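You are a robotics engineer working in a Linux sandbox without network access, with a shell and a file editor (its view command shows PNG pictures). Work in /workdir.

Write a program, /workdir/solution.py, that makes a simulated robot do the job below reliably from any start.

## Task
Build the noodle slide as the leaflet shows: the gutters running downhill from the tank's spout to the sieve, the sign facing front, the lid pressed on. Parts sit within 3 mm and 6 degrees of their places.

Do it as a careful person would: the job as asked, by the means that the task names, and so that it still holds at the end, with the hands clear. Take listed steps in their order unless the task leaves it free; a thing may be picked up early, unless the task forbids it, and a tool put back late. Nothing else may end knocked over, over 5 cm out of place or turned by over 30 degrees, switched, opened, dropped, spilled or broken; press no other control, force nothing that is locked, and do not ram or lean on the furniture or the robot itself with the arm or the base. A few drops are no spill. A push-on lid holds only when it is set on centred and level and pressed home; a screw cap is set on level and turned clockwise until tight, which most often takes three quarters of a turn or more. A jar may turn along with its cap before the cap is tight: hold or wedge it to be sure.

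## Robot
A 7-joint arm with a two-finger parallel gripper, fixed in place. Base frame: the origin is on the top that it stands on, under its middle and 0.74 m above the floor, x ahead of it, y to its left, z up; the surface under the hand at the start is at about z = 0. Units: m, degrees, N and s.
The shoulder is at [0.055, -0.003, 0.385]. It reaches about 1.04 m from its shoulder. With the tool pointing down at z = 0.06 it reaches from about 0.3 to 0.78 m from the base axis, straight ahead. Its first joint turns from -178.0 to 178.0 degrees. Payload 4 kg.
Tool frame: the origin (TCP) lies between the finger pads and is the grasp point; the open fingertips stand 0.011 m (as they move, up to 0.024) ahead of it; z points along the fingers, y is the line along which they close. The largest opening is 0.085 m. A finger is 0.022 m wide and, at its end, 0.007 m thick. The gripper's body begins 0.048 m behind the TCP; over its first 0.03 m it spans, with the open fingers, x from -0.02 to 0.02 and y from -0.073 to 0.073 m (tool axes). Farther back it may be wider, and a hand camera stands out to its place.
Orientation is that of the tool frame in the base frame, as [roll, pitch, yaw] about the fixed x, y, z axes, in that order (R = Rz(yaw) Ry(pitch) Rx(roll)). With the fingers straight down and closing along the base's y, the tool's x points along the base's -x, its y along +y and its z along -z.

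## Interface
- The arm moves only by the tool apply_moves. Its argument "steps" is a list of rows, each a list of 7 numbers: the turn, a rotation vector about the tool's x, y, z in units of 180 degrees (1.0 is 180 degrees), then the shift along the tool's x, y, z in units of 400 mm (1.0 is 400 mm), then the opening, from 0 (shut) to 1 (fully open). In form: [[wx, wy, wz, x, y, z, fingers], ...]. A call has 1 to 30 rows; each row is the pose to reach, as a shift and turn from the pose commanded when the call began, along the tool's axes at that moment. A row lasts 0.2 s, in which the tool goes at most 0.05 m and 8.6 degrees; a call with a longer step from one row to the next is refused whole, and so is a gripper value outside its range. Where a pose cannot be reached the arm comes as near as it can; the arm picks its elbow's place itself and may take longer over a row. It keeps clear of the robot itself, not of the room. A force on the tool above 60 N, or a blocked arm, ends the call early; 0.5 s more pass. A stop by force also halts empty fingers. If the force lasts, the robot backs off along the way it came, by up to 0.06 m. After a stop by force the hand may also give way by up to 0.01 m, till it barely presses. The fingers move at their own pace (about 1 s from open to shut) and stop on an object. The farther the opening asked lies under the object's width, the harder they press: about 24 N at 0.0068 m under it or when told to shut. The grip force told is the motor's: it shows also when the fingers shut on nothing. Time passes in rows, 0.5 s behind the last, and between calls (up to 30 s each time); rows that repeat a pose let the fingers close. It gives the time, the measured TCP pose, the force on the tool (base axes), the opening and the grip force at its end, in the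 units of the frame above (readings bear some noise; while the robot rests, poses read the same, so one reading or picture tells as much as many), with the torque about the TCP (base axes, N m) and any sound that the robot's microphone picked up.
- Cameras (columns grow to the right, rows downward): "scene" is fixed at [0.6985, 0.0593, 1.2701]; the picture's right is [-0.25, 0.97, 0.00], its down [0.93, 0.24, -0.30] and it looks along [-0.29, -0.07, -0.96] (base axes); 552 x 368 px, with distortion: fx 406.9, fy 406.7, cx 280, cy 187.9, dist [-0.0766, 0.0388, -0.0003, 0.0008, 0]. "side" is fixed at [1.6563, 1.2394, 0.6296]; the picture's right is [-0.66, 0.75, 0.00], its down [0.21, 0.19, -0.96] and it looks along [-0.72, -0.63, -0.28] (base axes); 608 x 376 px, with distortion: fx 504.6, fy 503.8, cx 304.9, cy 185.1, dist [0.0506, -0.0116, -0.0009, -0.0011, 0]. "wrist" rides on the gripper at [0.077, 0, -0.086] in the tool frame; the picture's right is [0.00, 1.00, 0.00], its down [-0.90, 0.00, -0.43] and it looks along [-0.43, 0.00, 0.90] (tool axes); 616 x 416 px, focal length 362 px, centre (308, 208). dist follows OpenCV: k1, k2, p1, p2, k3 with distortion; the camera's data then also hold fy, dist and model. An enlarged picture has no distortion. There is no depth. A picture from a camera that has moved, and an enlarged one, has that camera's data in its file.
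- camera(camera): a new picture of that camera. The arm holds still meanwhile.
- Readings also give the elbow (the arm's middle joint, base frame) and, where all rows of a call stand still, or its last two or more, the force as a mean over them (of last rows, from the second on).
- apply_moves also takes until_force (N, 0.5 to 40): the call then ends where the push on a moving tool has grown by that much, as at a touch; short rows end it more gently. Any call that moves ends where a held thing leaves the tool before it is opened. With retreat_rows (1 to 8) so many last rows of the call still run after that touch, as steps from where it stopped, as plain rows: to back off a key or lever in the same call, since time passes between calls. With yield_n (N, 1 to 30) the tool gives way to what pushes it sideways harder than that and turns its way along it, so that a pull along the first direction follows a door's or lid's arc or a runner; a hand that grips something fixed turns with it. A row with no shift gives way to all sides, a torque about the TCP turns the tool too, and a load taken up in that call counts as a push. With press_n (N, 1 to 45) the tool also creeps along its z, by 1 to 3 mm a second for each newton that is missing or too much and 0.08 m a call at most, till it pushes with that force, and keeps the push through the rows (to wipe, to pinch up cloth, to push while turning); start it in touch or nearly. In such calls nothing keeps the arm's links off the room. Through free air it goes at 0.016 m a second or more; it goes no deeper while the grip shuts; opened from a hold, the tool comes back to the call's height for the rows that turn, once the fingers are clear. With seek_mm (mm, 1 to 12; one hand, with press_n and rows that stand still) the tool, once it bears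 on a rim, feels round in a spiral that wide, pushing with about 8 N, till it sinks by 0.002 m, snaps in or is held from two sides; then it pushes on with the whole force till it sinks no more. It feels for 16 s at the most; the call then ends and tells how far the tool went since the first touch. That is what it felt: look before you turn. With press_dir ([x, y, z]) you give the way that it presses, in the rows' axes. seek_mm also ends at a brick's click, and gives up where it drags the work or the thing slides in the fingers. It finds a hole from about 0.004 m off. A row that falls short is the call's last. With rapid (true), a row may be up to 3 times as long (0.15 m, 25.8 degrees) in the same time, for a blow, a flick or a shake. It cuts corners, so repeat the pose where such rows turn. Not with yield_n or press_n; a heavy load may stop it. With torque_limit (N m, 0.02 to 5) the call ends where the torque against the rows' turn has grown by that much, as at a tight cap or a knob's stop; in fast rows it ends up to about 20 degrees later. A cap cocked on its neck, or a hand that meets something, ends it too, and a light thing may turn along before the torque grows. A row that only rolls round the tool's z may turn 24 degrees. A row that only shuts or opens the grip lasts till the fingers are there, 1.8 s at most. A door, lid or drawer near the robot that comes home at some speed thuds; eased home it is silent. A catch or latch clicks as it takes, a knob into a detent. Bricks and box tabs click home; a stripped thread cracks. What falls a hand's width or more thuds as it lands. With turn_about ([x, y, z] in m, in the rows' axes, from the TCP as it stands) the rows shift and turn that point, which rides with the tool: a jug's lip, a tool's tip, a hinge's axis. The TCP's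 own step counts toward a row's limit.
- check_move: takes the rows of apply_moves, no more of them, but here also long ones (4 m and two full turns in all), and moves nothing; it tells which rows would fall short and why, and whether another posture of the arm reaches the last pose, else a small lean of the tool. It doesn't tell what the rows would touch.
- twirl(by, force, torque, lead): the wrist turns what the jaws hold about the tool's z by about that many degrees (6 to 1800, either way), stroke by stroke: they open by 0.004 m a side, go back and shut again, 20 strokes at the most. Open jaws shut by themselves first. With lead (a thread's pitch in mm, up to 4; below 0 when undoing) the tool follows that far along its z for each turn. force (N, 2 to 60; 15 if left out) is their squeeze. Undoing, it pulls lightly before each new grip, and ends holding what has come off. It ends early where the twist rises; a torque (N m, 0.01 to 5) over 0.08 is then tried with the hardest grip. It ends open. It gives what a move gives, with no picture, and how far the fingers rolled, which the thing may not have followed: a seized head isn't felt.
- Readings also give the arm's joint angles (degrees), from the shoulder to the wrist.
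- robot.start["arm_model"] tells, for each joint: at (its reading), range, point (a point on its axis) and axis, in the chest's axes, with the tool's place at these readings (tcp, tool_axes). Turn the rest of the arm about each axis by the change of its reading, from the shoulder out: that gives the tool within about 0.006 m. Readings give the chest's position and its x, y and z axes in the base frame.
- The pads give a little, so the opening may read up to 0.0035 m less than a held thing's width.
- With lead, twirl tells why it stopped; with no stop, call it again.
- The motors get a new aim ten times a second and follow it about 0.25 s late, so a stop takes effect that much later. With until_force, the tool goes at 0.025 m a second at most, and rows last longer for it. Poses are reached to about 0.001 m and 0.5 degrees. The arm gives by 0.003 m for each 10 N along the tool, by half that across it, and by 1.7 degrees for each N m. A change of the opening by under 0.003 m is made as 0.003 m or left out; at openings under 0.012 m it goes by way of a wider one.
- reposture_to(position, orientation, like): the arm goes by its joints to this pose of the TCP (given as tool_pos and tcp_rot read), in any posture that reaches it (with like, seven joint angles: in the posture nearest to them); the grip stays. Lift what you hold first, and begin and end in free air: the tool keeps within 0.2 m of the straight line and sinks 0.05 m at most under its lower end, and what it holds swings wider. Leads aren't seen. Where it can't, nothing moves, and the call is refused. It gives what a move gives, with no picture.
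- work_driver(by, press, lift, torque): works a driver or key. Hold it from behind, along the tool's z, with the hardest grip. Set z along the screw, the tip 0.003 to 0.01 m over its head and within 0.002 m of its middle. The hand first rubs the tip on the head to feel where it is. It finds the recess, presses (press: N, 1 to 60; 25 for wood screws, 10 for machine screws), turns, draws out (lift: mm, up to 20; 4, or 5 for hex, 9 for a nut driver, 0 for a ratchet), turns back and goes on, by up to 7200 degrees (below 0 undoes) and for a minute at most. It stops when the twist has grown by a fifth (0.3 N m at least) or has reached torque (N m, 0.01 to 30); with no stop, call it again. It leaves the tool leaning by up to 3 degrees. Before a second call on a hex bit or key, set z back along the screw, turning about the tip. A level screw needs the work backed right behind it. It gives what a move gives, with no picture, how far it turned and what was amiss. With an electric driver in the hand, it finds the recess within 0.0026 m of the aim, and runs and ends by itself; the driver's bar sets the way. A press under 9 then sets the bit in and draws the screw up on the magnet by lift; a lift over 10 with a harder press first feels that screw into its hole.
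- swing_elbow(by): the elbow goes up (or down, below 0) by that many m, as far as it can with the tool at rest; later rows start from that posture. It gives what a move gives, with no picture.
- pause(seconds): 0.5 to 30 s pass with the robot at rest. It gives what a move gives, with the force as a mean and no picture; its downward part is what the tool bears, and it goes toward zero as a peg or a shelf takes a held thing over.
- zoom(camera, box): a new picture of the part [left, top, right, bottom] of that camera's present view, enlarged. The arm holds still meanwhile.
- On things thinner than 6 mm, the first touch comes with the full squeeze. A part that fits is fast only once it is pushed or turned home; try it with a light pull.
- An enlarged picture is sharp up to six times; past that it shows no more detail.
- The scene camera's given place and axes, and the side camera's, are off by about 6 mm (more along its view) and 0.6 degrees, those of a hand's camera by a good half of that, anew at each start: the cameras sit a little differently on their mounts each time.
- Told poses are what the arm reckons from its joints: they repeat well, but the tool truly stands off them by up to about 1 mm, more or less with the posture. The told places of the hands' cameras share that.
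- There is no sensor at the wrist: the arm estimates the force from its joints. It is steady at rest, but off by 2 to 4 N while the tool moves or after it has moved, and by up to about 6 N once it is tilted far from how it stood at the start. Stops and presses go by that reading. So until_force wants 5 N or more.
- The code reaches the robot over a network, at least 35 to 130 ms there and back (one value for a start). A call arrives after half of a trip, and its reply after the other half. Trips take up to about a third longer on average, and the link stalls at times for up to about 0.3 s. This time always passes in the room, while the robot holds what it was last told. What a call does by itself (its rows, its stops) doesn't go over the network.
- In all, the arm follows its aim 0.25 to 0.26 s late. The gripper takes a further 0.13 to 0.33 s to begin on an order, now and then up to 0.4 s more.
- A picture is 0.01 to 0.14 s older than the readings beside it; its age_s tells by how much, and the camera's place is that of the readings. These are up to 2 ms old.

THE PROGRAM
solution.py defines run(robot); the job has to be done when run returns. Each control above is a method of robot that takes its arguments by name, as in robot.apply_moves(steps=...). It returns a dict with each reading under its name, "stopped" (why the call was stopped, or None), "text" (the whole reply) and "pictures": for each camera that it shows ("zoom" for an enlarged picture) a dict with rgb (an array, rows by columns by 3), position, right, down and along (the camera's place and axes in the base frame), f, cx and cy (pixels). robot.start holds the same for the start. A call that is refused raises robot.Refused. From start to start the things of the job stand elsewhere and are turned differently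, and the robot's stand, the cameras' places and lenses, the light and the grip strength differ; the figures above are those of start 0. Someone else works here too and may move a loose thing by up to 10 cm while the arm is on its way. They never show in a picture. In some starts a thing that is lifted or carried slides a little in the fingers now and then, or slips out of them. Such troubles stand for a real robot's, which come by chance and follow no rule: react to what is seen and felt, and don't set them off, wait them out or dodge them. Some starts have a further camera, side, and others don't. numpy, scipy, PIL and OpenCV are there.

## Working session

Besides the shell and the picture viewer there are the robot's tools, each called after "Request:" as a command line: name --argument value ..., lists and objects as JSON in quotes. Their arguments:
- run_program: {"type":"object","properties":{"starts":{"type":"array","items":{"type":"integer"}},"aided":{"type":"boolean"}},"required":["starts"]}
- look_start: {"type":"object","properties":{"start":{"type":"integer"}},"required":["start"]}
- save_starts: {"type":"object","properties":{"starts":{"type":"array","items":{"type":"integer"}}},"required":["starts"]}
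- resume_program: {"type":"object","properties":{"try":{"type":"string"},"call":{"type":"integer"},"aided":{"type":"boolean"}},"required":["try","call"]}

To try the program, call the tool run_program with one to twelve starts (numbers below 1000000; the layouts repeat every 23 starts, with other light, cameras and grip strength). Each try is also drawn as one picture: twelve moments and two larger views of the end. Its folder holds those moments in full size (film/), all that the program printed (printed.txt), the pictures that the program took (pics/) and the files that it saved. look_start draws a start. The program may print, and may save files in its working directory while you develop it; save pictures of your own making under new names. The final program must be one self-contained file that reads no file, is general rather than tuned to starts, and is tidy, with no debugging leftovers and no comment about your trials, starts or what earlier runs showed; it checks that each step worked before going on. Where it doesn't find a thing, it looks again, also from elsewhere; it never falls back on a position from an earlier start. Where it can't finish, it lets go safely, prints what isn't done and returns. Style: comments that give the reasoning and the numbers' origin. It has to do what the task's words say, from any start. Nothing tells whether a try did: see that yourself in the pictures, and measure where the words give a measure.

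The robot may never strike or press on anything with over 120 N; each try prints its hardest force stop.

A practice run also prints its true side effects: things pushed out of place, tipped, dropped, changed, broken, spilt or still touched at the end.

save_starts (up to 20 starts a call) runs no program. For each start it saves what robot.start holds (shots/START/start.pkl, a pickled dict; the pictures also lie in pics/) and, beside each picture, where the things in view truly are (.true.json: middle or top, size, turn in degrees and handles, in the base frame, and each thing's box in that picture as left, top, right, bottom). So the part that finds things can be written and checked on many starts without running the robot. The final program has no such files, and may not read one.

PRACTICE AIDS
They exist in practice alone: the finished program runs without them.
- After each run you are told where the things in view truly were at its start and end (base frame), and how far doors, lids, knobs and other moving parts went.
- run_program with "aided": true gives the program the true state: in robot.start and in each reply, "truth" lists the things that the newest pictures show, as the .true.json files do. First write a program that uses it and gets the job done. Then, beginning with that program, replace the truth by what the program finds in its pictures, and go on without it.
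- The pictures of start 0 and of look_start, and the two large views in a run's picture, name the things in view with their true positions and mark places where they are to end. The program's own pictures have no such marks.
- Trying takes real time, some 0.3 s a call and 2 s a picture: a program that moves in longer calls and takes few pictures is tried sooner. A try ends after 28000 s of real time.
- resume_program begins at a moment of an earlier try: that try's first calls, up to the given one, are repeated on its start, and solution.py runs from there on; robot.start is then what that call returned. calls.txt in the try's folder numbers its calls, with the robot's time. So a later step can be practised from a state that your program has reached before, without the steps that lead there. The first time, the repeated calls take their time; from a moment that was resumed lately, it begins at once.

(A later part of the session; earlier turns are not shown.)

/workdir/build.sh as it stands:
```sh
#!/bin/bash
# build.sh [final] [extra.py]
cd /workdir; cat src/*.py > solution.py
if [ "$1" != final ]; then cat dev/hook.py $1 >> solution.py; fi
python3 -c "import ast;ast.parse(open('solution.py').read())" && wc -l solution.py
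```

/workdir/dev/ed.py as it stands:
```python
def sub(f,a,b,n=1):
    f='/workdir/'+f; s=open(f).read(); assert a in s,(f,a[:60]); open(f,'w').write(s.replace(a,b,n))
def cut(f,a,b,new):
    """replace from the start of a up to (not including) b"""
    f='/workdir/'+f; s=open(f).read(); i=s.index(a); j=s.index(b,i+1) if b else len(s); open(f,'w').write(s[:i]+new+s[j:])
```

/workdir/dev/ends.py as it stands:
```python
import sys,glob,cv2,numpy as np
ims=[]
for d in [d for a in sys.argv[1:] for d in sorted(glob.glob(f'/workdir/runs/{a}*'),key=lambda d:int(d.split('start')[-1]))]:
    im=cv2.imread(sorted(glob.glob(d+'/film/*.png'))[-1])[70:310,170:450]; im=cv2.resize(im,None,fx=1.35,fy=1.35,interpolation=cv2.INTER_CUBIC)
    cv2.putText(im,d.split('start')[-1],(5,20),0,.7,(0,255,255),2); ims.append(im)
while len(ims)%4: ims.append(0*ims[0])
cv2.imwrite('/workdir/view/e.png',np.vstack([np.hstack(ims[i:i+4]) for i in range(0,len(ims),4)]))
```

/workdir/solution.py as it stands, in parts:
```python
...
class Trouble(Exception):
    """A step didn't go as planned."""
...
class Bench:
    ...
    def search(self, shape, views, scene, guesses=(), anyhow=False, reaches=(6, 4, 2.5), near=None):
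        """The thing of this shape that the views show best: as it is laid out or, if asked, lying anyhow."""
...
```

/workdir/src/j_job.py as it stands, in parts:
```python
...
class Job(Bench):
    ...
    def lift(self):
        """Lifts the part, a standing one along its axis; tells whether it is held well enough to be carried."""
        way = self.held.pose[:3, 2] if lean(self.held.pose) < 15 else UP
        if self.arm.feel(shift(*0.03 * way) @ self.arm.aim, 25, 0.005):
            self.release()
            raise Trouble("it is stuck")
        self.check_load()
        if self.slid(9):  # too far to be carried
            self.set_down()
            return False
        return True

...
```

Request:
run_program --starts '[200,201,202,203,204,205,206,207,208,209,210,211]'

```text
start 200: the program ran to its end; ended at 1602 s after 784 calls; force stops 0; side effects: none; picture: runs/027_start200/film.png
truly, at the start (base frame, m): slide board middle [0.324, -0.034, 0.016], turned 92.0 degrees; one ring bamboo pole middle [0.318, 0.536, 0.038], turned 166.0 degrees; two ring bamboo pole middle [0.09, 0.461, 0.058], turned 43.0 degrees; three ring bamboo pole middle [0.2, 0.33, 0.085], turned 90.0 degrees; four ring bamboo pole middle [0.14, 0.39, 0.105], turned 90.0 degrees; five ring bamboo pole middle [0.14, 0.27, 0.125], turned 90.0 degrees; six ring bamboo pole middle [0.14, 0.33, 0.145], turned 90.0 degrees; bamboo gutter middle [0.523, -0.452, 0.024], turned 94.0 degrees; bamboo gutter middle [0.44, -0.393, 0.024], turned 99.0 degrees; bamboo gutter middle [0.337, -0.418, 0.024], turned 101.0 degrees; bamboo gutter middle [0.233, -0.426, 0.024], turned 88.0 degrees; bamboo gutter middle [0.151, -0.321, 0.024], turned 88.0 degrees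; wooden tub middle [0.336, 0.275, 0.018], turned 106.0 degrees; noodle sieve middle [0.35, 0.436, 0.018], turned 114.0 degrees; dipping cup middle [0.512, 0.135, 0.024], turned -141.0 degrees; dipping cup middle [0.469, 0.313, 0.024], turned 103.0 degrees
truly, at the end (base frame, m): slide board middle [0.324, -0.034, 0.016], turned 92.0 degrees; one ring bamboo pole middle [0.4, -0.071, 0.049], turned 92.0 degrees; two ring bamboo pole middle [0.396, 0.074, 0.069], turned 2.0 degrees; three ring bamboo pole middle [0.302, 0.131, 0.089], turned 92.0 degrees; four ring bamboo pole middle [0.244, 0.034, 0.109], turned 1.0 degrees; five ring bamboo pole middle [0.249, -0.111, 0.129], turned 2.0 degrees; six ring bamboo pole middle [0.252, -0.223, 0.149], turned 2.0 degrees; bamboo gutter middle [0.245, 0.033, 0.215], turned 92.0 degrees; bamboo gutter middle [0.3, 0.131, 0.175], turned 2.0 degrees; bamboo gutter middle [0.401, -0.07, 0.095], turned -88.0 degrees; bamboo gutter middle [0.396, 0.075, 0.135], turned -88.0 degrees; bamboo gutter middle [0.249, -0.112, 0.255], turned 92.0 degrees; wooden tub middle [0.392, -0.18, 0.044], turned 15.0 degrees; noodle sieve middle [0.392, -0.18, 0.058], turned 10.0 degrees; dipping cup middle [0.322, -0.039, 0.05], turned -174.0 degrees; dipping cup middle [0.318, 0.051, 0.05], turned 73.0 degrees
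T 117 grasp it isn't where it was
T 302 grasp it isn't where it was
T 429 lift it is stuck
T 562 travel stopped in row 22: the held thing left t
T 658 travel stopped in row 3: the held thing left th
calls 784 cpu 257

start 201: the program ran to its end; ended at 1091 s after 556 calls; force stops 0; side effects: none; picture: runs/027_start201/film.png
truly, at the start (base frame, m): slide board middle [0.317, -0.05, 0.016], turned 87.0 degrees; one ring bamboo pole middle [0.049, 0.435, 0.038], turned 159.0 degrees; two ring bamboo pole middle [0.438, 0.47, 0.058], turned 156.0 degrees; three ring bamboo pole middle [0.2, 0.33, 0.085], turned 90.0 degrees; four ring bamboo pole middle [0.14, 0.39, 0.105], turned 90.0 degrees; five ring bamboo pole middle [0.14, 0.27, 0.125], turned 90.0 degrees; six ring bamboo pole middle [0.14, 0.33, 0.145], turned 90.0 degrees; bamboo gutter middle [0.482, -0.406, 0.024], turned 78.0 degrees; bamboo gutter middle [0.395, -0.379, 0.024], turned 89.0 degrees; bamboo gutter middle [0.324, -0.383, 0.024], turned 88.0 degrees; bamboo gutter middle [0.237, -0.388, 0.024], turned 96.0 degrees; bamboo gutter middle [0.161, -0.387, 0.024], turned 92.0 degrees; wooden tub middle [0.304, 0.278, 0.018], turned 82.0 degrees; noodle sieve middle [0.328, 0.435, 0.018], turned 96.0 degrees; dipping cup middle [0.487, 0.263, 0.024], turned 123.0 degrees; dipping cup middle [0.437, 0.354, 0.024], turned -62.0 degrees
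truly, at the end (base frame, m): slide board middle [0.317, -0.05, 0.016], turned 87.0 degrees; one ring bamboo pole middle [0.39, -0.095, 0.049], turned 86.0 degrees; two ring bamboo pole middle [0.399, 0.05, 0.069], turned 87.0 degrees; three ring bamboo pole middle [0.31, 0.116, 0.089], turned 86.0 degrees; four ring bamboo pole middle [0.244, 0.024, 0.109], turned -4.0 degrees; five ring bamboo pole middle [0.235, -0.121, 0.129], turned -3.0 degrees; six ring bamboo pole middle [0.228, -0.232, 0.149], turned -3.0 degrees; bamboo gutter middle [0.399, 0.051, 0.135], turned -93.0 degrees; bamboo gutter middle [0.308, 0.116, 0.175], turned -3.0 degrees; bamboo gutter middle [0.235, -0.121, 0.255], turned 86.0 degrees; bamboo gutter middle [0.39, -0.093, 0.095], turned -94.0 degrees; bamboo gutter middle [0.244, 0.024, 0.215], turned 87.0 degrees; wooden tub middle [0.371, -0.202, 0.044], turned 2.0 degrees; noodle sieve middle [0.371, -0.202, 0.058], turned -10.0 degrees; dipping cup middle [0.319, 0.034, 0.05], turned 100.0 degrees; dipping cup middle [0.314, -0.054, 0.05], turned -126.0 degrees
calls 556 cpu 197

start 202: the program ran to its end; ended at 1550 s after 709 calls; force stops 0; side effects: none; picture: runs/027_start202/film.png
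truly, at the start (base frame, m): slide board middle [0.302, -0.058, 0.016], turned -85.0 degrees; one ring bamboo pole middle [0.262, 0.565, 0.038], turned -95.0 degrees; two ring bamboo pole middle [0.178, 0.587, 0.058], turned -9.0 degrees; three ring bamboo pole middle [0.1, 0.33, 0.085], turned 90.0 degrees; four ring bamboo pole middle [0.04, 0.39, 0.105], turned 90.0 degrees; five ring bamboo pole middle [0.04, 0.27, 0.125], turned 90.0 degrees; six ring bamboo pole middle [0.04, 0.33, 0.145], turned 90.0 degrees; bamboo gutter middle [0.401, -0.437, 0.024], turned 107.0 degrees; bamboo gutter middle [0.309, -0.412, 0.024], turned 91.0 degrees; bamboo gutter middle [0.238, -0.447, 0.024], turned 86.0 degrees; bamboo gutter middle [0.151, -0.418, 0.024], turned 78.0 degrees; bamboo gutter middle [0.043, -0.37, 0.024], turned 107.0 degrees; wooden tub middle [0.207, 0.258, 0.018], turned 110.0 degrees; noodle sieve middle [0.204, 0.425, 0.018], turned 84.0 degrees; dipping cup middle [0.344, 0.266, 0.024], turned -175.0 degrees; dipping cup middle [0.431, 0.252, 0.024], turned 51.0 degrees
truly, at the end (base frame, m): slide board middle [0.302, -0.058, 0.016], turned -85.0 degrees; one ring bamboo pole middle [0.223, -0.025, 0.049], turned -85.0 degrees; two ring bamboo pole middle [0.236, -0.169, 0.069], turned -175.0 degrees; three ring bamboo pole middle [0.334, -0.221, 0.089], turned 5.0 degrees; four ring bamboo pole middle [0.385, -0.121, 0.109], turned 5.0 degrees; five ring bamboo pole middle [0.372, 0.024, 0.129], turned 5.0 degrees; six ring bamboo pole middle [0.362, 0.135, 0.149], turned -83.0 degrees; bamboo gutter middle [0.335, -0.221, 0.175], turned -175.0 degrees; bamboo gutter middle [0.385, -0.12, 0.215], turned -85.0 degrees; bamboo gutter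 middle [0.372, 0.024, 0.255], turned -85.0 degrees; bamboo gutter middle [0.223, -0.026, 0.095], turned 95.0 degrees; bamboo gutter middle [0.236, -0.17, 0.135], turned 95.0 degrees; wooden tub middle [0.225, 0.083, 0.044], turned 99.0 degrees; noodle sieve middle [0.225, 0.084, 0.058], turned 60.0 degrees; dipping cup middle [0.311, -0.142, 0.05], turned 117.0 degrees; dipping cup middle [0.303, -0.053, 0.05], turned 8.0 degrees
T 268 travel it has slipped out of the fingers
T 404 travel stopped in row 10: the held thing left t
T 595 put the hand can't put it there as it holds 
calls 709 cpu 296

start 203: the program ran to its end; ended at 1467 s after 673 calls; force stops 0; side effects: none; picture: runs/027_start203/film.png
truly, at the start (base frame, m): slide board middle [0.346, -0.048, 0.016], turned 74.0 degrees; one ring bamboo pole middle [0.2, 0.27, 0.045], turned 90.0 degrees; two ring bamboo pole middle [0.217, 0.519, 0.058], turned -75.0 degrees; three ring bamboo pole middle [0.2, 0.33, 0.085], turned 90.0 degrees; four ring bamboo pole middle [0.14, 0.39, 0.105], turned 90.0 degrees; five ring bamboo pole middle [0.14, 0.27, 0.125], turned 90.0 degrees; six ring bamboo pole middle [0.14, 0.33, 0.145], turned 90.0 degrees; bamboo gutter middle [0.505, -0.406, 0.024], turned -75.0 degrees; bamboo gutter middle [0.408, -0.453, 0.024], turned 88.0 degrees; bamboo gutter middle [0.324, -0.439, 0.024], turned 89.0 degrees; bamboo gutter middle [0.237, -0.426, 0.024], turned 86.0 degrees; bamboo gutter middle [0.16, -0.401, 0.024], turned 88.0 degrees; wooden tub middle [0.369, 0.271, 0.018], turned 88.0 degrees; noodle sieve middle [0.317, 0.414, 0.018], turned 92.0 degrees; dipping cup middle [0.502, 0.26, 0.024], turned -66.0 degrees; dipping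 cup middle [0.368, 0.566, 0.024], turned -39.0 degrees
truly, at the end (base frame, m): slide board middle [0.346, -0.048, 0.016], turned 74.0 degrees; one ring bamboo pole middle [0.407, -0.108, 0.049], turned 164.0 degrees; two ring bamboo pole middle [0.448, 0.031, 0.069], turned -106.0 degrees; three ring bamboo pole middle [0.375, 0.115, 0.089], turned 74.0 degrees; four ring bamboo pole middle [0.291, 0.041, 0.109], turned 74.0 degrees; five ring bamboo pole middle [0.25, -0.098, 0.129], turned -16.0 degrees; six ring bamboo pole middle [0.219, -0.206, 0.149], turned -15.0 degrees; bamboo gutter middle [0.407, -0.107, 0.095], turned -106.0 degrees; bamboo gutter middle [0.374, 0.115, 0.175], turned -16.0 degrees; bamboo gutter middle [0.448, 0.032, 0.135], turned -107.0 degrees; bamboo gutter middle [0.291, 0.04, 0.215], turned 74.0 degrees; bamboo gutter middle [0.25, -0.099, 0.255], turned 74.0 degrees; wooden tub middle [0.365, -0.208, 0.044], turned -1.0 degrees; noodle sieve middle [0.365, -0.208, 0.058], turned 15.0 degrees; dipping cup middle [0.342, -0.052, 0.05], turned -119.0 degrees; dipping cup middle [0.367, 0.034, 0.05], turned -127.0 degrees
T 408 travel it has slipped out of the fingers
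T 453 lift it is stuck
T 486 grasp it isn't where it was
calls 673 cpu 275

start 204: the program ran to its end; ended at 1074 s after 538 calls; force stops 0; side effects: none; picture: runs/027_start204/film.png
truly, at the start (base frame, m): slide board middle [0.306, -0.06, 0.016], turned -94.0 degrees; one ring bamboo pole middle [-0.072, 0.342, 0.038], turned -26.0 degrees; two ring bamboo pole middle [0.124, 0.54, 0.058], turned 99.0 degrees; three ring bamboo pole middle [0.1, 0.33, 0.085], turned 90.0 degrees; four ring bamboo pole middle [0.04, 0.39, 0.105], turned 90.0 degrees; five ring bamboo pole middle [0.04, 0.27, 0.125], turned 90.0 degrees; six ring bamboo pole middle [0.04, 0.33, 0.145], turned 90.0 degrees; bamboo gutter middle [0.434, -0.401, 0.024], turned 86.0 degrees; bamboo gutter middle [0.338, -0.41, 0.024], turned 91.0 degrees; bamboo gutter middle [0.224, -0.396, 0.024], turned 95.0 degrees; bamboo gutter middle [0.125, -0.411, 0.024], turned 92.0 degrees; bamboo gutter middle [0.046, -0.417, 0.024], turned -100.0 degrees; wooden tub middle [0.208, 0.263, 0.018], turned 88.0 degrees; noodle sieve middle [0.198, 0.4, 0.018], turned 83.0 degrees; dipping cup middle [0.257, 0.529, 0.024], turned -29.0 degrees; dipping cup middle [0.385, 0.326, 0.024], turned 92.0 degrees
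truly, at the end (base frame, m): slide board middle [0.306, -0.06, 0.016], turned -94.0 degrees; one ring bamboo pole middle [0.233, -0.015, 0.049], turned 176.0 degrees; two ring bamboo pole middle [0.223, -0.16, 0.069], turned -4.0 degrees; three ring bamboo pole middle [0.311, -0.227, 0.089], turned -4.0 degrees; four ring bamboo pole middle [0.378, -0.136, 0.109], turned -4.0 degrees; five ring bamboo pole middle [0.388, 0.009, 0.129], turned -4.0 degrees; six ring bamboo pole middle [0.396, 0.12, 0.149], turned -4.0 degrees; bamboo gutter middle [0.388, 0.009, 0.255], turned -94.0 degrees; bamboo gutter middle [0.312, -0.227, 0.175], turned 176.0 degrees; bamboo gutter middle [0.234, -0.016, 0.095], turned 86.0 degrees; bamboo gutter middle [0.223, -0.161, 0.135], turned 86.0 degrees; bamboo gutter middle [0.378, -0.135, 0.215], turned -94.0 degrees; wooden tub middle [0.253, 0.092, 0.044], turned 65.0 degrees; noodle sieve middle [0.252, 0.091, 0.058], turned 81.0 degrees; dipping cup middle [0.307, -0.055, 0.05], turned -121.0 degrees; dipping cup middle [0.302, -0.145, 0.05], turned 9.0 degrees
calls 538 cpu 179

start 205: the program ran to its end; ended at 1221 s after 607 calls; force stops 0; side effects: none; picture: runs/027_start205/film.png
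truly, at the start (base frame, m): slide board middle [0.364, -0.069, 0.016], turned 87.0 degrees; one ring bamboo pole middle [0.056, 0.444, 0.038], turned 170.0 degrees; two ring bamboo pole middle [0.024, 0.387, 0.058], turned -156.0 degrees; three ring bamboo pole middle [0.2, 0.33, 0.085], turned 90.0 degrees; four ring bamboo pole middle [0.14, 0.39, 0.105], turned 90.0 degrees; five ring bamboo pole middle [0.14, 0.27, 0.125], turned 90.0 degrees; six ring bamboo pole middle [0.14, 0.33, 0.145], turned 90.0 degrees; bamboo gutter middle [0.501, -0.416, 0.024], turned 88.0 degrees; bamboo gutter middle [0.421, -0.411, 0.024], turned -97.0 degrees; bamboo gutter middle [0.311, -0.425, 0.024], turned 90.0 degrees; bamboo gutter middle [0.238, -0.404, 0.024], turned 97.0 degrees; bamboo gutter middle [0.146, -0.397, 0.024], turned 90.0 degrees; wooden tub middle [0.324, 0.269, 0.018], turned 107.0 degrees; noodle sieve middle [0.344, 0.44, 0.018], turned 173.0 degrees; dipping cup middle [0.513, 0.268, 0.024], turned 85.0 degrees; dipping cup middle [0.383, 0.558, 0.024], turned 111.0 degrees
truly, at the end (base frame, m): slide board middle [0.364, -0.069, 0.016], turned 87.0 degrees; one ring bamboo pole middle [0.437, -0.113, 0.049], turned -93.0 degrees; two ring bamboo pole middle [0.444, 0.032, 0.069], turned 87.0 degrees; three ring bamboo pole middle [0.354, 0.096, 0.089], turned 88.0 degrees; four ring bamboo pole middle [0.29, 0.004, 0.109], turned -3.0 degrees; five ring bamboo pole middle [0.283, -0.14, 0.129], turned -91.0 degrees; six ring bamboo pole middle [0.277, -0.252, 0.149], turned -3.0 degrees; bamboo gutter middle [0.353, 0.096, 0.175], turned -3.0 degrees; bamboo gutter middle [0.437, -0.112, 0.095], turned -93.0 degrees; bamboo gutter middle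 [0.283, -0.141, 0.255], turned 87.0 degrees; bamboo gutter middle [0.29, 0.003, 0.215], turned 87.0 degrees; bamboo gutter middle [0.444, 0.033, 0.135], turned -93.0 degrees; wooden tub middle [0.42, -0.22, 0.044], turned -30.0 degrees; noodle sieve middle [0.42, -0.22, 0.058], turned 96.0 degrees; dipping cup middle [0.361, -0.074, 0.05], turned 35.0 degrees; dipping cup middle [0.365, 0.016, 0.05], turned 81.0 degrees
T 119 travel it has slipped out of the fingers
T 295 travel it has slipped out of the fingers
calls 607 cpu 196

start 206: the program ran to its end; ended at 1212 s after 612 calls; force stops 0; side effects: none; picture: runs/027_start206/film.png
truly, at the start (base frame, m): slide board middle [0.323, -0.04, 0.016], turned 90.0 degrees; one ring bamboo pole middle [0.434, 0.464, 0.038], turned -1.0 degrees; two ring bamboo pole middle [0.212, 0.55, 0.014], turned 1.0 degrees; three ring bamboo pole middle [0.2, 0.33, 0.085], turned 90.0 degrees; four ring bamboo pole middle [0.14, 0.39, 0.105], turned 90.0 degrees; five ring bamboo pole middle [0.14, 0.27, 0.125], turned 90.0 degrees; six ring bamboo pole middle [0.14, 0.33, 0.145], turned 90.0 degrees; bamboo gutter middle [0.477, -0.434, 0.024], turned 89.0 degrees; bamboo gutter middle [0.394, -0.364, 0.024], turned 95.0 degrees; bamboo gutter middle [0.322, -0.407, 0.024], turned 90.0 degrees; bamboo gutter middle [0.248, -0.389, 0.024], turned 80.0 degrees; bamboo gutter middle [0.148, -0.364, 0.024], turned 98.0 degrees; wooden tub middle [0.36, 0.274, 0.018], turned -26.0 degrees; noodle sieve middle [0.313, 0.448, 0.018], turned 82.0 degrees; dipping cup middle [0.497, 0.065, 0.024], turned 118.0 degrees; dipping cup middle [0.491, 0.307, 0.024], turned 76.0 degrees
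truly, at the end (base frame, m): slide board middle [0.323, -0.04, 0.016], turned 90.0 degrees; one ring bamboo pole middle [0.398, -0.08, 0.049], turned -90.0 degrees; two ring bamboo pole middle [0.398, 0.065, 0.069], turned -180.0 degrees; three ring bamboo pole middle [0.305, 0.125, 0.089], turned 90.0 degrees; four ring bamboo pole middle [0.245, 0.03, 0.109], turned 0.0 degrees; five ring bamboo pole middle [0.245, -0.115, 0.129], turned 0.0 degrees; six ring bamboo pole middle [0.245, -0.227, 0.149], turned 0.0 degrees; bamboo gutter middle [0.304, 0.125, 0.175], turned 0.0 degrees; bamboo gutter middle [0.245, 0.029, 0.215], turned 90.0 degrees; bamboo gutter middle [0.398, 0.066, 0.135], turned -90.0 degrees; bamboo gutter middle [0.398, -0.079, 0.095], turned -90.0 degrees; bamboo gutter middle [0.245, -0.116, 0.255], turned 90.0 degrees; wooden tub middle [0.386, -0.188, 0.044], turned -87.0 degrees; noodle sieve middle [0.385, -0.188, 0.058], turned 11.0 degrees; dipping cup middle [0.32, -0.045, 0.05], turned 88.0 degrees; dipping cup middle [0.319, 0.045, 0.05], turned 51.0 degrees
calls 612 cpu 202

start 207: the program ran to its end; ended at 1097 s after 558 calls; force stops 0; side effects: none; picture: runs/027_start207/film.png
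truly, at the start (base frame, m): slide board middle [0.314, -0.067, 0.016], turned 85.0 degrees; one ring bamboo pole middle [0.202, 0.496, 0.038], turned 119.0 degrees; two ring bamboo pole middle [-0.024, 0.459, 0.058], turned 28.0 degrees; three ring bamboo pole middle [0.2, 0.33, 0.085], turned 90.0 degrees; four ring bamboo pole middle [0.14, 0.39, 0.105], turned 90.0 degrees; five ring bamboo pole middle [0.14, 0.27, 0.125], turned 90.0 degrees; six ring bamboo pole middle [0.14, 0.33, 0.145], turned 90.0 degrees; bamboo gutter middle [0.546, -0.498, 0.024], turned -102.0 degrees; bamboo gutter middle [0.425, -0.448, 0.024], turned 86.0 degrees; bamboo gutter middle [0.345, -0.426, 0.024], turned 90.0 degrees; bamboo gutter middle [0.261, -0.408, 0.024], turned 76.0 degrees; bamboo gutter middle [0.158, -0.41, 0.024], turned 91.0 degrees; wooden tub middle [0.318, 0.254, 0.018], turned 75.0 degrees; noodle sieve middle [0.309, 0.44, 0.018], turned -7.0 degrees; dipping cup middle [0.509, 0.145, 0.024], turned 45.0 degrees; dipping cup middle [0.519, 0.273, 0.024], turned 122.0 degrees
truly, at the end (base frame, m): slide board middle [0.314, -0.067, 0.016], turned 85.0 degrees; one ring bamboo pole middle [0.386, -0.113, 0.049], turned -5.0 degrees; two ring bamboo pole middle [0.398, 0.031, 0.069], turned -95.0 degrees; three ring bamboo pole middle [0.31, 0.099, 0.089], turned 85.0 degrees; four ring bamboo pole middle [0.242, 0.009, 0.109], turned -4.0 degrees; five ring bamboo pole middle [0.23, -0.136, 0.129], turned -5.0 degrees; six ring bamboo pole middle [0.222, -0.248, 0.149], turned -5.0 degrees; bamboo gutter middle [0.309, 0.099, 0.175], turned -5.0 degrees; bamboo gutter middle [0.231, -0.137, 0.255], turned 85.0 degrees; bamboo gutter middle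 [0.398, 0.032, 0.135], turned -95.0 degrees; bamboo gutter middle [0.242, 0.008, 0.215], turned 85.0 degrees; bamboo gutter middle [0.387, -0.112, 0.095], turned -95.0 degrees; wooden tub middle [0.366, -0.219, 0.044], turned -4.0 degrees; noodle sieve middle [0.365, -0.22, 0.058], turned -87.0 degrees; dipping cup middle [0.317, 0.018, 0.05], turned 45.0 degrees; dipping cup middle [0.311, -0.072, 0.05], turned 79.0 degrees
calls 558 cpu 149

start 208: the program ran to its end; ended at 1354 s after 676 calls; force stops 0; side effects: none; picture: runs/027_start208/film.png
truly, at the start (base frame, m): slide board middle [0.361, -0.032, 0.016], turned 91.0 degrees; one ring bamboo pole middle [0.408, 0.557, 0.038], turned 135.0 degrees; two ring bamboo pole middle [0.027, 0.411, 0.058], turned -106.0 degrees; three ring bamboo pole middle [0.2, 0.33, 0.085], turned 90.0 degrees; four ring bamboo pole middle [0.14, 0.39, 0.105], turned 90.0 degrees; five ring bamboo pole middle [0.14, 0.27, 0.125], turned 90.0 degrees; six ring bamboo pole middle [0.14, 0.33, 0.145], turned 90.0 degrees; bamboo gutter middle [0.496, -0.366, 0.024], turned -109.0 degrees; bamboo gutter middle [0.407, -0.398, 0.024], turned 89.0 degrees; bamboo gutter middle [0.32, -0.393, 0.024], turned 80.0 degrees; bamboo gutter middle [0.24, -0.433, 0.024], turned 90.0 degrees; bamboo gutter middle [0.148, -0.414, 0.024], turned -110.0 degrees; wooden tub middle [0.266, 0.56, 0.018], turned 85.0 degrees; noodle sieve middle [0.325, 0.408, 0.018], turned 62.0 degrees; dipping cup middle [0.151, 0.155, 0.024], turned -163.0 degrees; dipping cup middle [0.514, 0.309, 0.024], turned -145.0 degrees
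truly, at the end (base frame, m): slide board middle [0.361, -0.032, 0.016], turned 91.0 degrees; one ring bamboo pole middle [0.438, -0.07, 0.049], turned 1.0 degrees; two ring bamboo pole middle [0.434, 0.075, 0.069], turned -179.0 degrees; three ring bamboo pole middle [0.34, 0.133, 0.089], turned 91.0 degrees; four ring bamboo pole middle [0.282, 0.036, 0.109], turned 1.0 degrees; five ring bamboo pole middle [0.285, -0.109, 0.129], turned 1.0 degrees; six ring bamboo pole middle [0.288, -0.22, 0.149], turned -178.0 degrees; bamboo gutter middle [0.34, 0.133, 0.175], turned 1.0 degrees; bamboo gutter middle [0.286, -0.11, 0.255], turned 91.0 degrees; bamboo gutter middle [0.435, 0.076, 0.135], turned -89.0 degrees; bamboo gutter middle [0.282, 0.035, 0.215], turned 91.0 degrees; bamboo gutter middle [0.438, -0.069, 0.095], turned -89.0 degrees; wooden tub middle [0.429, -0.178, 0.044], turned -19.0 degrees; noodle sieve middle [0.428, -0.178, 0.058], turned -10.0 degrees; dipping cup middle [0.357, 0.053, 0.05], turned -172.0 degrees; dipping cup middle [0.359, -0.037, 0.05], turned 169.0 degrees
T 60 grasp it isn't where it was
T 309 travel it has slipped out of the fingers
calls 676 cpu 250

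start 209: the program ran to its end; ended at 1127 s after 567 calls; force stops 0; side effects: none; picture: runs/027_start209/film.png
truly, at the start (base frame, m): slide board middle [0.303, -0.044, 0.016], turned 81.0 degrees; one ring bamboo pole middle [-0.004, 0.436, 0.038], turned -50.0 degrees; two ring bamboo pole middle [0.499, 0.354, 0.058], turned 176.0 degrees; three ring bamboo pole middle [0.2, 0.33, 0.085], turned 90.0 degrees; four ring bamboo pole middle [0.14, 0.39, 0.105], turned 90.0 degrees; five ring bamboo pole middle [0.14, 0.27, 0.125], turned 90.0 degrees; six ring bamboo pole middle [0.14, 0.33, 0.145], turned 90.0 degrees; bamboo gutter middle [0.534, -0.391, 0.024], turned 87.0 degrees; bamboo gutter middle [0.416, -0.404, 0.024], turned 84.0 degrees; bamboo gutter middle [0.34, -0.43, 0.024], turned 90.0 degrees; bamboo gutter middle [0.261, -0.382, 0.024], turned 89.0 degrees; bamboo gutter middle [0.151, -0.394, 0.024], turned 90.0 degrees; wooden tub middle [0.303, 0.299, 0.018], turned 100.0 degrees; noodle sieve middle [0.332, 0.463, 0.018], turned 101.0 degrees; dipping cup middle [0.52, -0.058, 0.024], turned -86.0 degrees; dipping cup middle [0.486, 0.243, 0.024], turned 147.0 degrees
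truly, at the end (base frame, m): slide board middle [0.303, -0.044, 0.016], turned 81.0 degrees; one ring bamboo pole middle [0.371, -0.095, 0.049], turned -99.0 degrees; two ring bamboo pole middle [0.393, 0.048, 0.069], turned 171.0 degrees; three ring bamboo pole middle [0.311, 0.122, 0.089], turned 81.0 degrees; four ring bamboo pole middle [0.237, 0.037, 0.109], turned -9.0 degrees; five ring bamboo pole middle [0.214, -0.106, 0.129], turned -8.0 degrees; six ring bamboo pole middle [0.198, -0.217, 0.149], turned -8.0 degrees; bamboo gutter middle [0.31, 0.122, 0.175], turned -9.0 degrees; bamboo gutter middle [0.237, 0.036, 0.215], turned 81.0 degrees; bamboo gutter middle [0.214, -0.107, 0.255], turned 81.0 degrees; bamboo gutter middle [0.371, -0.094, 0.095], turned -99.0 degrees; bamboo gutter middle [0.394, 0.049, 0.135], turned -99.0 degrees; wooden tub middle [0.342, -0.199, 0.044], turned 18.0 degrees; noodle sieve middle [0.343, -0.199, 0.058], turned -41.0 degrees; dipping cup middle [0.312, 0.041, 0.05], turned -76.0 degrees; dipping cup middle [0.299, -0.049, 0.05], turned 110.0 degrees
calls 567 cpu 161

start 210: the program ran to its end; ended at 1227 s after 614 calls; force stops 0; side effects: none; picture: runs/027_start210/film.png
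truly, at the start (base frame, m): slide board middle [0.363, -0.06, 0.016], turned -96.0 degrees; one ring bamboo pole middle [0.231, 0.588, 0.038], turned -88.0 degrees; two ring bamboo pole middle [0.034, 0.409, 0.058], turned 174.0 degrees; three ring bamboo pole middle [0.2, 0.33, 0.085], turned 90.0 degrees; four ring bamboo pole middle [0.14, 0.39, 0.105], turned 90.0 degrees; five ring bamboo pole middle [0.14, 0.27, 0.125], turned 90.0 degrees; six ring bamboo pole middle [0.14, 0.33, 0.145], turned 90.0 degrees; bamboo gutter middle [0.488, -0.416, 0.024], turned 105.0 degrees; bamboo gutter middle [0.39, -0.401, 0.024], turned 93.0 degrees; bamboo gutter middle [0.314, -0.426, 0.024], turned 94.0 degrees; bamboo gutter middle [0.231, -0.411, 0.024], turned 95.0 degrees; bamboo gutter middle [0.14, -0.385, 0.024], turned 90.0 degrees; wooden tub middle [0.328, 0.295, 0.018], turned 26.0 degrees; noodle sieve middle [0.294, 0.475, 0.018], turned 101.0 degrees; dipping cup middle [0.453, 0.341, 0.024], turned 137.0 degrees; dipping cup middle [0.4, 0.456, 0.024], turned -7.0 degrees
truly, at the end (base frame, m): slide board middle [0.363, -0.06, 0.016], turned -96.0 degrees; one ring bamboo pole middle [0.293, -0.012, 0.049], turned -96.0 degrees; two ring bamboo pole middle [0.277, -0.157, 0.069], turned 84.0 degrees; three ring bamboo pole middle [0.363, -0.226, 0.089], turned -6.0 degrees; four ring bamboo pole middle [0.433, -0.139, 0.109], turned -6.0 degrees; five ring bamboo pole middle [0.448, 0.006, 0.129], turned -7.0 degrees; six ring bamboo pole middle [0.461, 0.117, 0.149], turned -6.0 degrees; bamboo gutter middle [0.277, -0.157, 0.135], turned 84.0 degrees; bamboo gutter middle [0.433, -0.138, 0.215], turned -96.0 degrees; bamboo gutter middle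 [0.364, -0.226, 0.175], turned 174.0 degrees; bamboo gutter middle [0.293, -0.013, 0.095], turned 84.0 degrees; bamboo gutter middle [0.448, 0.007, 0.255], turned -96.0 degrees; wooden tub middle [0.316, 0.094, 0.044], turned 7.0 degrees; noodle sieve middle [0.316, 0.094, 0.058], turned 65.0 degrees; dipping cup middle [0.366, -0.056, 0.05], turned 94.0 degrees; dipping cup middle [0.356, -0.145, 0.05], turned -60.0 degrees
T 310 lift it is stuck
calls 614 cpu 190

start 211: the program ran to its end; ended at 1036 s after 527 calls; force stops 0; side effects: none; picture: runs/027_start211/film.png
truly, at the start (base frame, m): slide board middle [0.325, -0.049, 0.016], turned 101.0 degrees; one ring bamboo pole middle [0.034, 0.548, 0.038], turned 162.0 degrees; two ring bamboo pole middle [0.35, 0.544, 0.058], turned -40.0 degrees; three ring bamboo pole middle [0.2, 0.33, 0.085], turned 90.0 degrees; four ring bamboo pole middle [0.14, 0.39, 0.105], turned 90.0 degrees; five ring bamboo pole middle [0.14, 0.27, 0.125], turned 90.0 degrees; six ring bamboo pole middle [0.14, 0.33, 0.145], turned 90.0 degrees; bamboo gutter middle [0.495, -0.48, 0.024], turned -83.0 degrees; bamboo gutter middle [0.396, -0.424, 0.024], turned 83.0 degrees; bamboo gutter middle [0.308, -0.392, 0.024], turned 93.0 degrees; bamboo gutter middle [0.237, -0.397, 0.024], turned 88.0 degrees; bamboo gutter middle [0.166, -0.417, 0.024], turned -95.0 degrees; wooden tub middle [0.405, 0.267, 0.018], turned 93.0 degrees; noodle sieve middle [0.335, 0.412, 0.018], turned 112.0 degrees; dipping cup middle [0.531, 0.242, 0.024], turned 58.0 degrees; dipping cup middle [0.236, 0.542, 0.024], turned 28.0 degrees
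truly, at the end (base frame, m): slide board middle [0.326, -0.049, 0.016], turned 101.0 degrees; one ring bamboo pole middle [0.407, -0.074, 0.049], turned 11.0 degrees; two ring bamboo pole middle [0.38, 0.068, 0.069], turned -79.0 degrees; three ring bamboo pole middle [0.277, 0.11, 0.089], turned 101.0 degrees; four ring bamboo pole middle [0.236, 0.005, 0.109], turned 11.0 degrees; five ring bamboo pole middle [0.264, -0.138, 0.129], turned 11.0 degrees; six ring bamboo pole middle [0.285, -0.248, 0.149], turned 11.0 degrees; bamboo gutter middle [0.407, -0.073, 0.095], turned -79.0 degrees; bamboo gutter middle [0.38, 0.069, 0.135], turned -79.0 degrees; bamboo gutter middle [0.237, 0.004, 0.215], turned 101.0 degrees; bamboo gutter middle [0.264, -0.139, 0.255], turned 101.0 degrees; bamboo gutter middle [0.276, 0.11, 0.175], turned 11.0 degrees; wooden tub middle [0.416, -0.183, 0.044], turned 46.0 degrees; noodle sieve middle [0.416, -0.182, 0.058], turned 33.0 degrees; dipping cup middle [0.324, -0.055, 0.05], turned 32.0 degrees; dipping cup middle [0.307, 0.034, 0.05], turned -38.0 degrees
calls 527 cpu 130
```

```bash
cd /workdir && export OMP_NUM_THREADS=1; python dev/ends.py 027; for p in "200 429" "203 453" "210 310"; do set -- $p; echo "== $1"; awk -v n=$2 '/^  #/{k=substr($1,2)+0} k>=n-9 && k<=n' runs/027_start$1/log.txt | cut -c1-215 | sed 's/  */ /g' | grep -v "camera\|^ at" | tail -13; done
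```

```text
== 200
 #420 swing_elbow 
 #421 t=842.3 n=4 {'until_force': 15} [0.5227, -0.4382, 0.1213] F [1.6, -0.9, 1.7] gap 0.058 q [-48 61 -10 60 10 60 132] 
 refine gutter q=0.92 [-0.5 -0.7 0.3 | -0.0 0.0 -0.1] 
 #423 t=846.3 n=4 {'until_force': 15} [0.5224, -0.439, 0.1212] F [1.1, -0.7, 1.5] gap 0.058 q [-48 61 -10 60 10 60 132] 
 #424 t=850.4 n=17 {'until_force': 8} [0.522, -0.4392, 0.0467] F [1.8, -0.3, 0.6] gap 0.058 q [-48 68 -9 60 11 53 132] 
 feel False left [0.5 -0.1 0.2 | 0.0 0.2 0.2]
 refine gutter q=0.95 [0.2 -0.1 0.3 | 0.0 0.0 -0.0] 
 #426 t=852.8 n=3 [0.5224, -0.4395, 0.0474] F [1.5, -0.4, 3.3] gap 0.0436 q [-48 68 -9 60 11 53 132] 
 #427 t=855.2 n=9 {'until_force': 25} [0.5223, -0.4388, 0.0766] F [0.0, -0.3, -0.5] gap 0.0256 q [-48 65 -10 60 11 55 132] stopped in row 9: the held thing left th 
 feel True left [0.4 0.5 -0.2 | 0.0 -0.2 0.1]
 #428 t=857.2 n=3 [0.5224, -0.4388, 0.0765] F [0.1, -0.3, -0.6] gap 0.0528 q [-48 65 -10 60 11 55 132] 
 #429 t=860.9 n=9 {'until_force': 15} [0.5217, -0.4389, 0.1526] F [-0.1, -0.8, 1.4] gap 0.0528 q [-48 59 -11 59 10 63 132] 
!! TROUBLE in lift it is stuck
== 203
 #444 t=930.8 n=15 [0.1245, -0.6899, 0.1153] F [0.9, -2.0, 1.0] gap 0.0745 q [-85 67 13 47 -24 65 -11] 
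 #445 t=932.3 n=4 {'until_force': 15} [0.1243, -0.6898, 0.1152] F [0.8, -2.0, 0.9] gap 0.0745 q [-85 67 13 47 -24 65 -11] 
 refine tank q=0.72 [0.1 0.1 -0.7 | -0.3 0.2 -0.2] 
 #447 t=935.0 n=4 {'until_force': 15} [0.1247, -0.6894, 0.1137] F [1.3, -0.9, 0.6] gap 0.0745 q [-84 67 13 49 -24 64 -11] 
 #448 t=939.0 n=17 {'until_force': 8} [0.137, -0.6934, 0.0401] F [-0.1, -0.3, 0.7] gap 0.0745 q [-84 74 12 47 -25 58 -11] 
 feel False left [-0.2 0.3 -0.5 | -0.0 0.2 -0.2]
 refine tank q=0.73 [0.1 -0.0 0.0 | -0.1 0.4 0.0] 
 #450 t=941.6 n=3 [0.1368, -0.6936, 0.0402] F [0.0, -0.8, 0.4] gap 0.0541 q [-84 74 12 47 -25 58 -11] 
 #451 t=943.5 n=8 {'until_force': 25} [0.1365, -0.6944, 0.0699] F [1.2, -1.1, -1.6] gap 0.0408 q [-84 71 13 47 -25 61 -12] stopped in row 8: the held thing left th 
 feel True left [-0.6 -0.8 -0.5 | -0.2 0.0 -0.1]
 #452 t=945.7 n=3 [0.1367, -0.694, 0.0702] F [-0.1, -1.5, -0.5] gap 0.0644 q [-84 71 12 47 -25 60 -12] 
 #453 t=949.5 n=9 {'until_force': 15} [0.1239, -0.6902, 0.1438] F [1.2, -0.8, -1.7] gap 0.0644 q [-85 65 13 48 -24 66 -12] 
!! TROUBLE in lift it is stuck
== 210
 #301 swing_elbow 
 #302 t=581.6 n=4 {'until_force': 15} [0.1513, -0.3959, 0.1217] F [0.1, -1.5, -0.3] gap 0.0576 q [-62 41 14 112 -3 31 -15] 
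 refine gutter q=0.93 [0.3 0.3 0.3 | 0.1 0.0 0.1] 
 #304 t=584.0 n=4 {'until_force': 15} [0.1516, -0.3958, 0.1226] F [0.0, -0.9, -0.8] gap 0.0576 q [-62 40 14 112 -3 31 -15] 
 #305 t=588.0 n=17 {'until_force': 8} [0.1414, -0.3954, 0.0487] F [-0.3, -1.8, 0.8] gap 0.0576 q [-64 50 12 113 -5 20 -14] 
 feel False left [0.3 0.4 0.0 | 0.0 0.0 -0.0]
 refine gutter q=0.92 [0.1 -0.1 0.5 | -0.1 0.0 0.0] 
 #307 t=590.0 n=3 [0.1415, -0.3955, 0.0491] F [-0.3, -1.8, 0.9] gap 0.0436 q [-64 50 12 113 -5 20 -14] 
 #308 t=591.6 n=8 {'until_force': 25} [0.1414, -0.3958, 0.0731] F [0.8, -0.6, -1.1] gap 0.032 q [-64 47 13 113 -4 23 -14] stopped in row 6: the held thing left th 
 feel True left [0.1 -0.2 -5.7 | -0.1 -0.1 -0.0]
 #309 t=593.7 n=3 [0.1414, -0.3959, 0.0731] F [0.7, -0.6, -1.2] gap 0.0517 q [-64 47 13 113 -4 23 -14] 
 #310 t=597.5 n=9 {'until_force': 15} [0.152, -0.396, 0.1482] F [-0.6, -0.9, -1.2] gap 0.052 q [-60 37 16 112 -3 34 -15] 
!! TROUBLE in lift it is stuck
```

View /workdir/view/e.png

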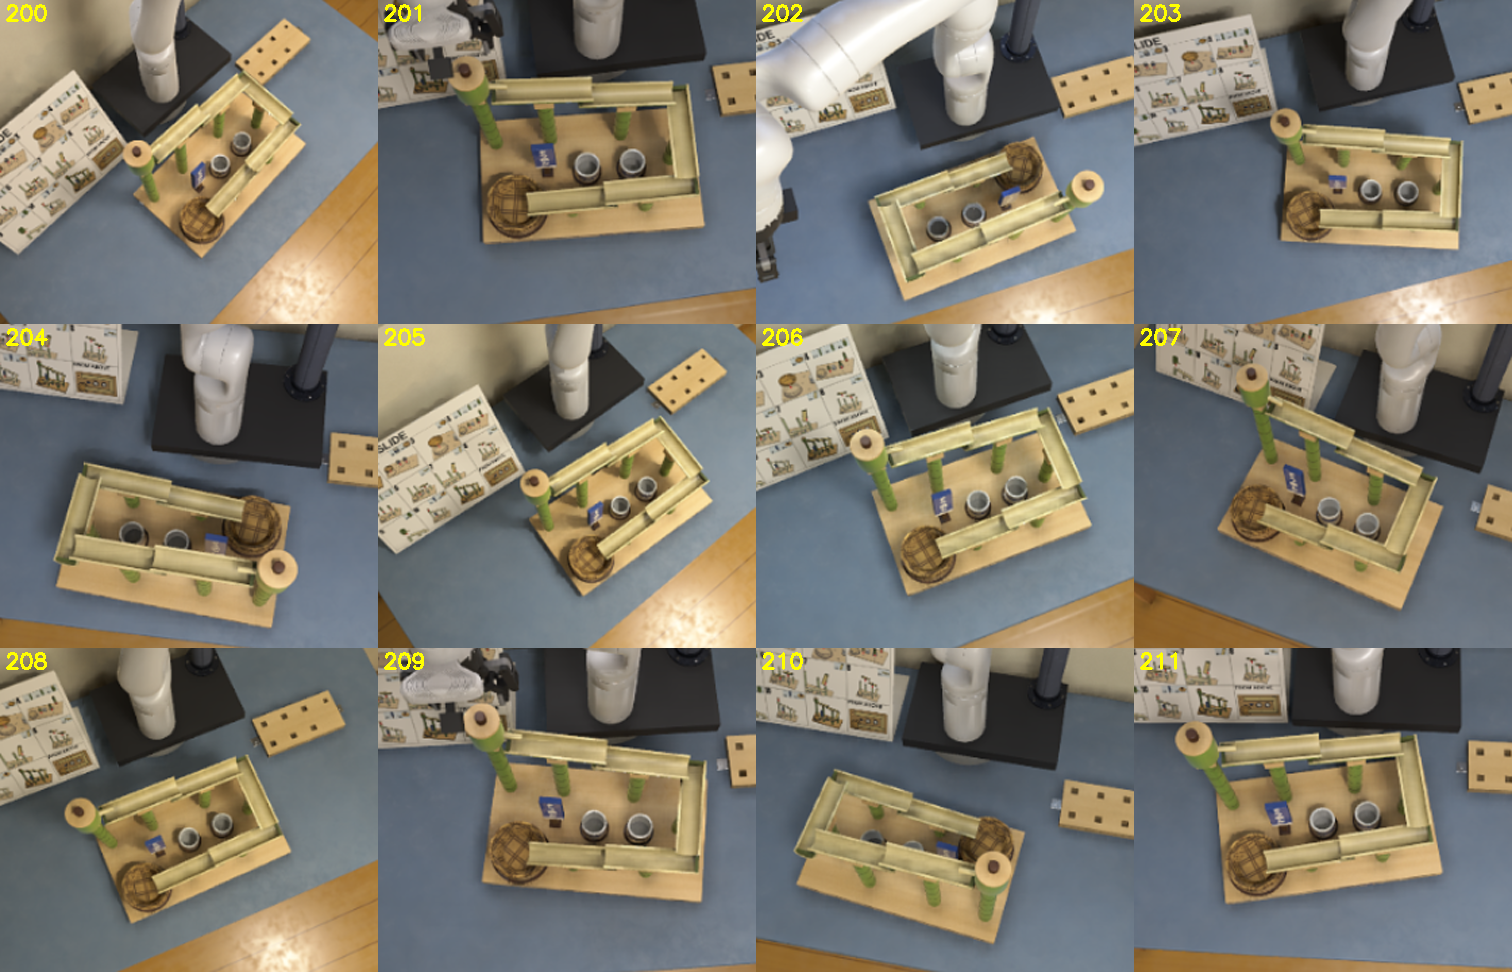

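```bash
cd /workdir && python - <<'EOF'
import sys; sys.path.insert(0,'dev')
from ed import sub
sub('src/j_job.py','raise Trouble("it is stuck")','raise Trouble("it is stuck, or has slipped out on the way up")')
EOF
./build.sh final && rm -rf src_027 && cp -r src src_027 && python - <<'EOF'
import ast,re,collections
src=open('/workdir/solution.py').read(); tree=ast.parse(src)
names=collections.Counter(re.findall(r'[A-Za-z_]\w*',src))
defs=set()
for n in ast.walk(tree):
    if isinstance(n,(ast.FunctionDef,ast.ClassDef)): defs.add(n.name)
    if isinstance(n,ast.Name) and isinstance(n.ctx,ast.Store): defs.add(n.id)
    if isinstance(n,ast.Attribute) and isinstance(n.ctx,ast.Store): defs.add(n.attr)
print('defined but used once:',[d for d in defs if names[d]<2])
# unused locals and arguments
for f in ast.walk(tree):
    if isinstance(f,ast.FunctionDef):
        loads={n.id for n in ast.walk(f) if isinstance(n,ast.Name) and isinstance(n.ctx,ast.Load)}
        stores={n.id for n in ast.walk(f) if isinstance(n,ast.Name) and isinstance(n.ctx,ast.Store)}|{a.arg for a in f.args.args}
        un=stores-loads-{'_','self'}
        if un: print('unused in',f.name,un)
print('longest line',max(map(len,src.split('\n'))))
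print([l.strip() for l in src.split('\n') if re.search(r'\bopen\(|print\(|pickle|truth|imwrite|imread|\btrial|\bstart \d|debug|TODO',l)])
EOF
grep -n -B3 "^# ------" solution.py | grep -v "^--" | head -50 | cut -c1-90
```

```text
2150 solution.py
defined but used once: []
longest line 115
['print(f"Not done: the {step.shape.name} {step.where}.", *step.troubles[-1:])']
18-UP = np.array([0.0, 0.0, 1.0])
19-
20-
21:# ---------------------------------------------------------------- rigid poses
82-    return (degrees + 180) % 360 - 180
83-
84-
85:# --------------------------------------------------------------------- shapes
357-
358-
359-
360:# ---------------------------------------------------------- reach and clearance
597-    return corners and [list(unpolar(stations(a, b))) for a, b in zip(corners, corners
598-
599-
600:# ---------------------------------------------------------------------- grips
835-        known[entry], least[at, which] = True, costs[at, which].min()
836-
837-
838:# -------------------------------------------------------------------- colours
887-    return table
888-
889-
890:# ---------------------------------------------------------------------- sight
1056-        views[0].mount[:] = views[0].mount @ nudge((step * spreads)[6:])
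1057-
1058-
1059:# ------------------------------------------------------------- finding things
1276-    return (weights * np.exp(-(offsets / (0.45 * widths)) ** 2)).mean(), len(offsets)
1277-
1278-
1279:# ------------------------------------------------------------------------ arm
1396-            self.rows([self.aim] * 3)
1397-
1398-
1399:# --------------------------------------------------- what is where on the table
1654-                self.confirm(thing, views)
1655-
1656-
1657:# -------------------------------------------------------------------- the job
```

```bash
cd /workdir && sed -i -e :a -e '/^\n*$/{$d;N;ba' -e '}' src/b_shapes.py && ./build.sh final && sed -n 354,361p solution.py | cut -c1-80 && cp solution.py dev/final_candidate.py && md5sum solution.py
```

```text
2148 solution.py
SIGN, CUP, TUB, SIEVE = sign_shape(), cup_shape(), tub_shape(), sieve_shape()
POLES = {rings: pole_shape(rings) for rings in range(1, 7)}


# ---------------------------------------------------------- reach and clearance

SHOULDER = np.array([0.06, 0.0, 0.385])  # this and the links' lengths are from 
UPPER_ARM, FOREARM, WRIST_TO_TCP = 0.4208, 0.3143, 0.3095
f1dc9acbc14af57f8bc4f19474400a63  solution.py
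```

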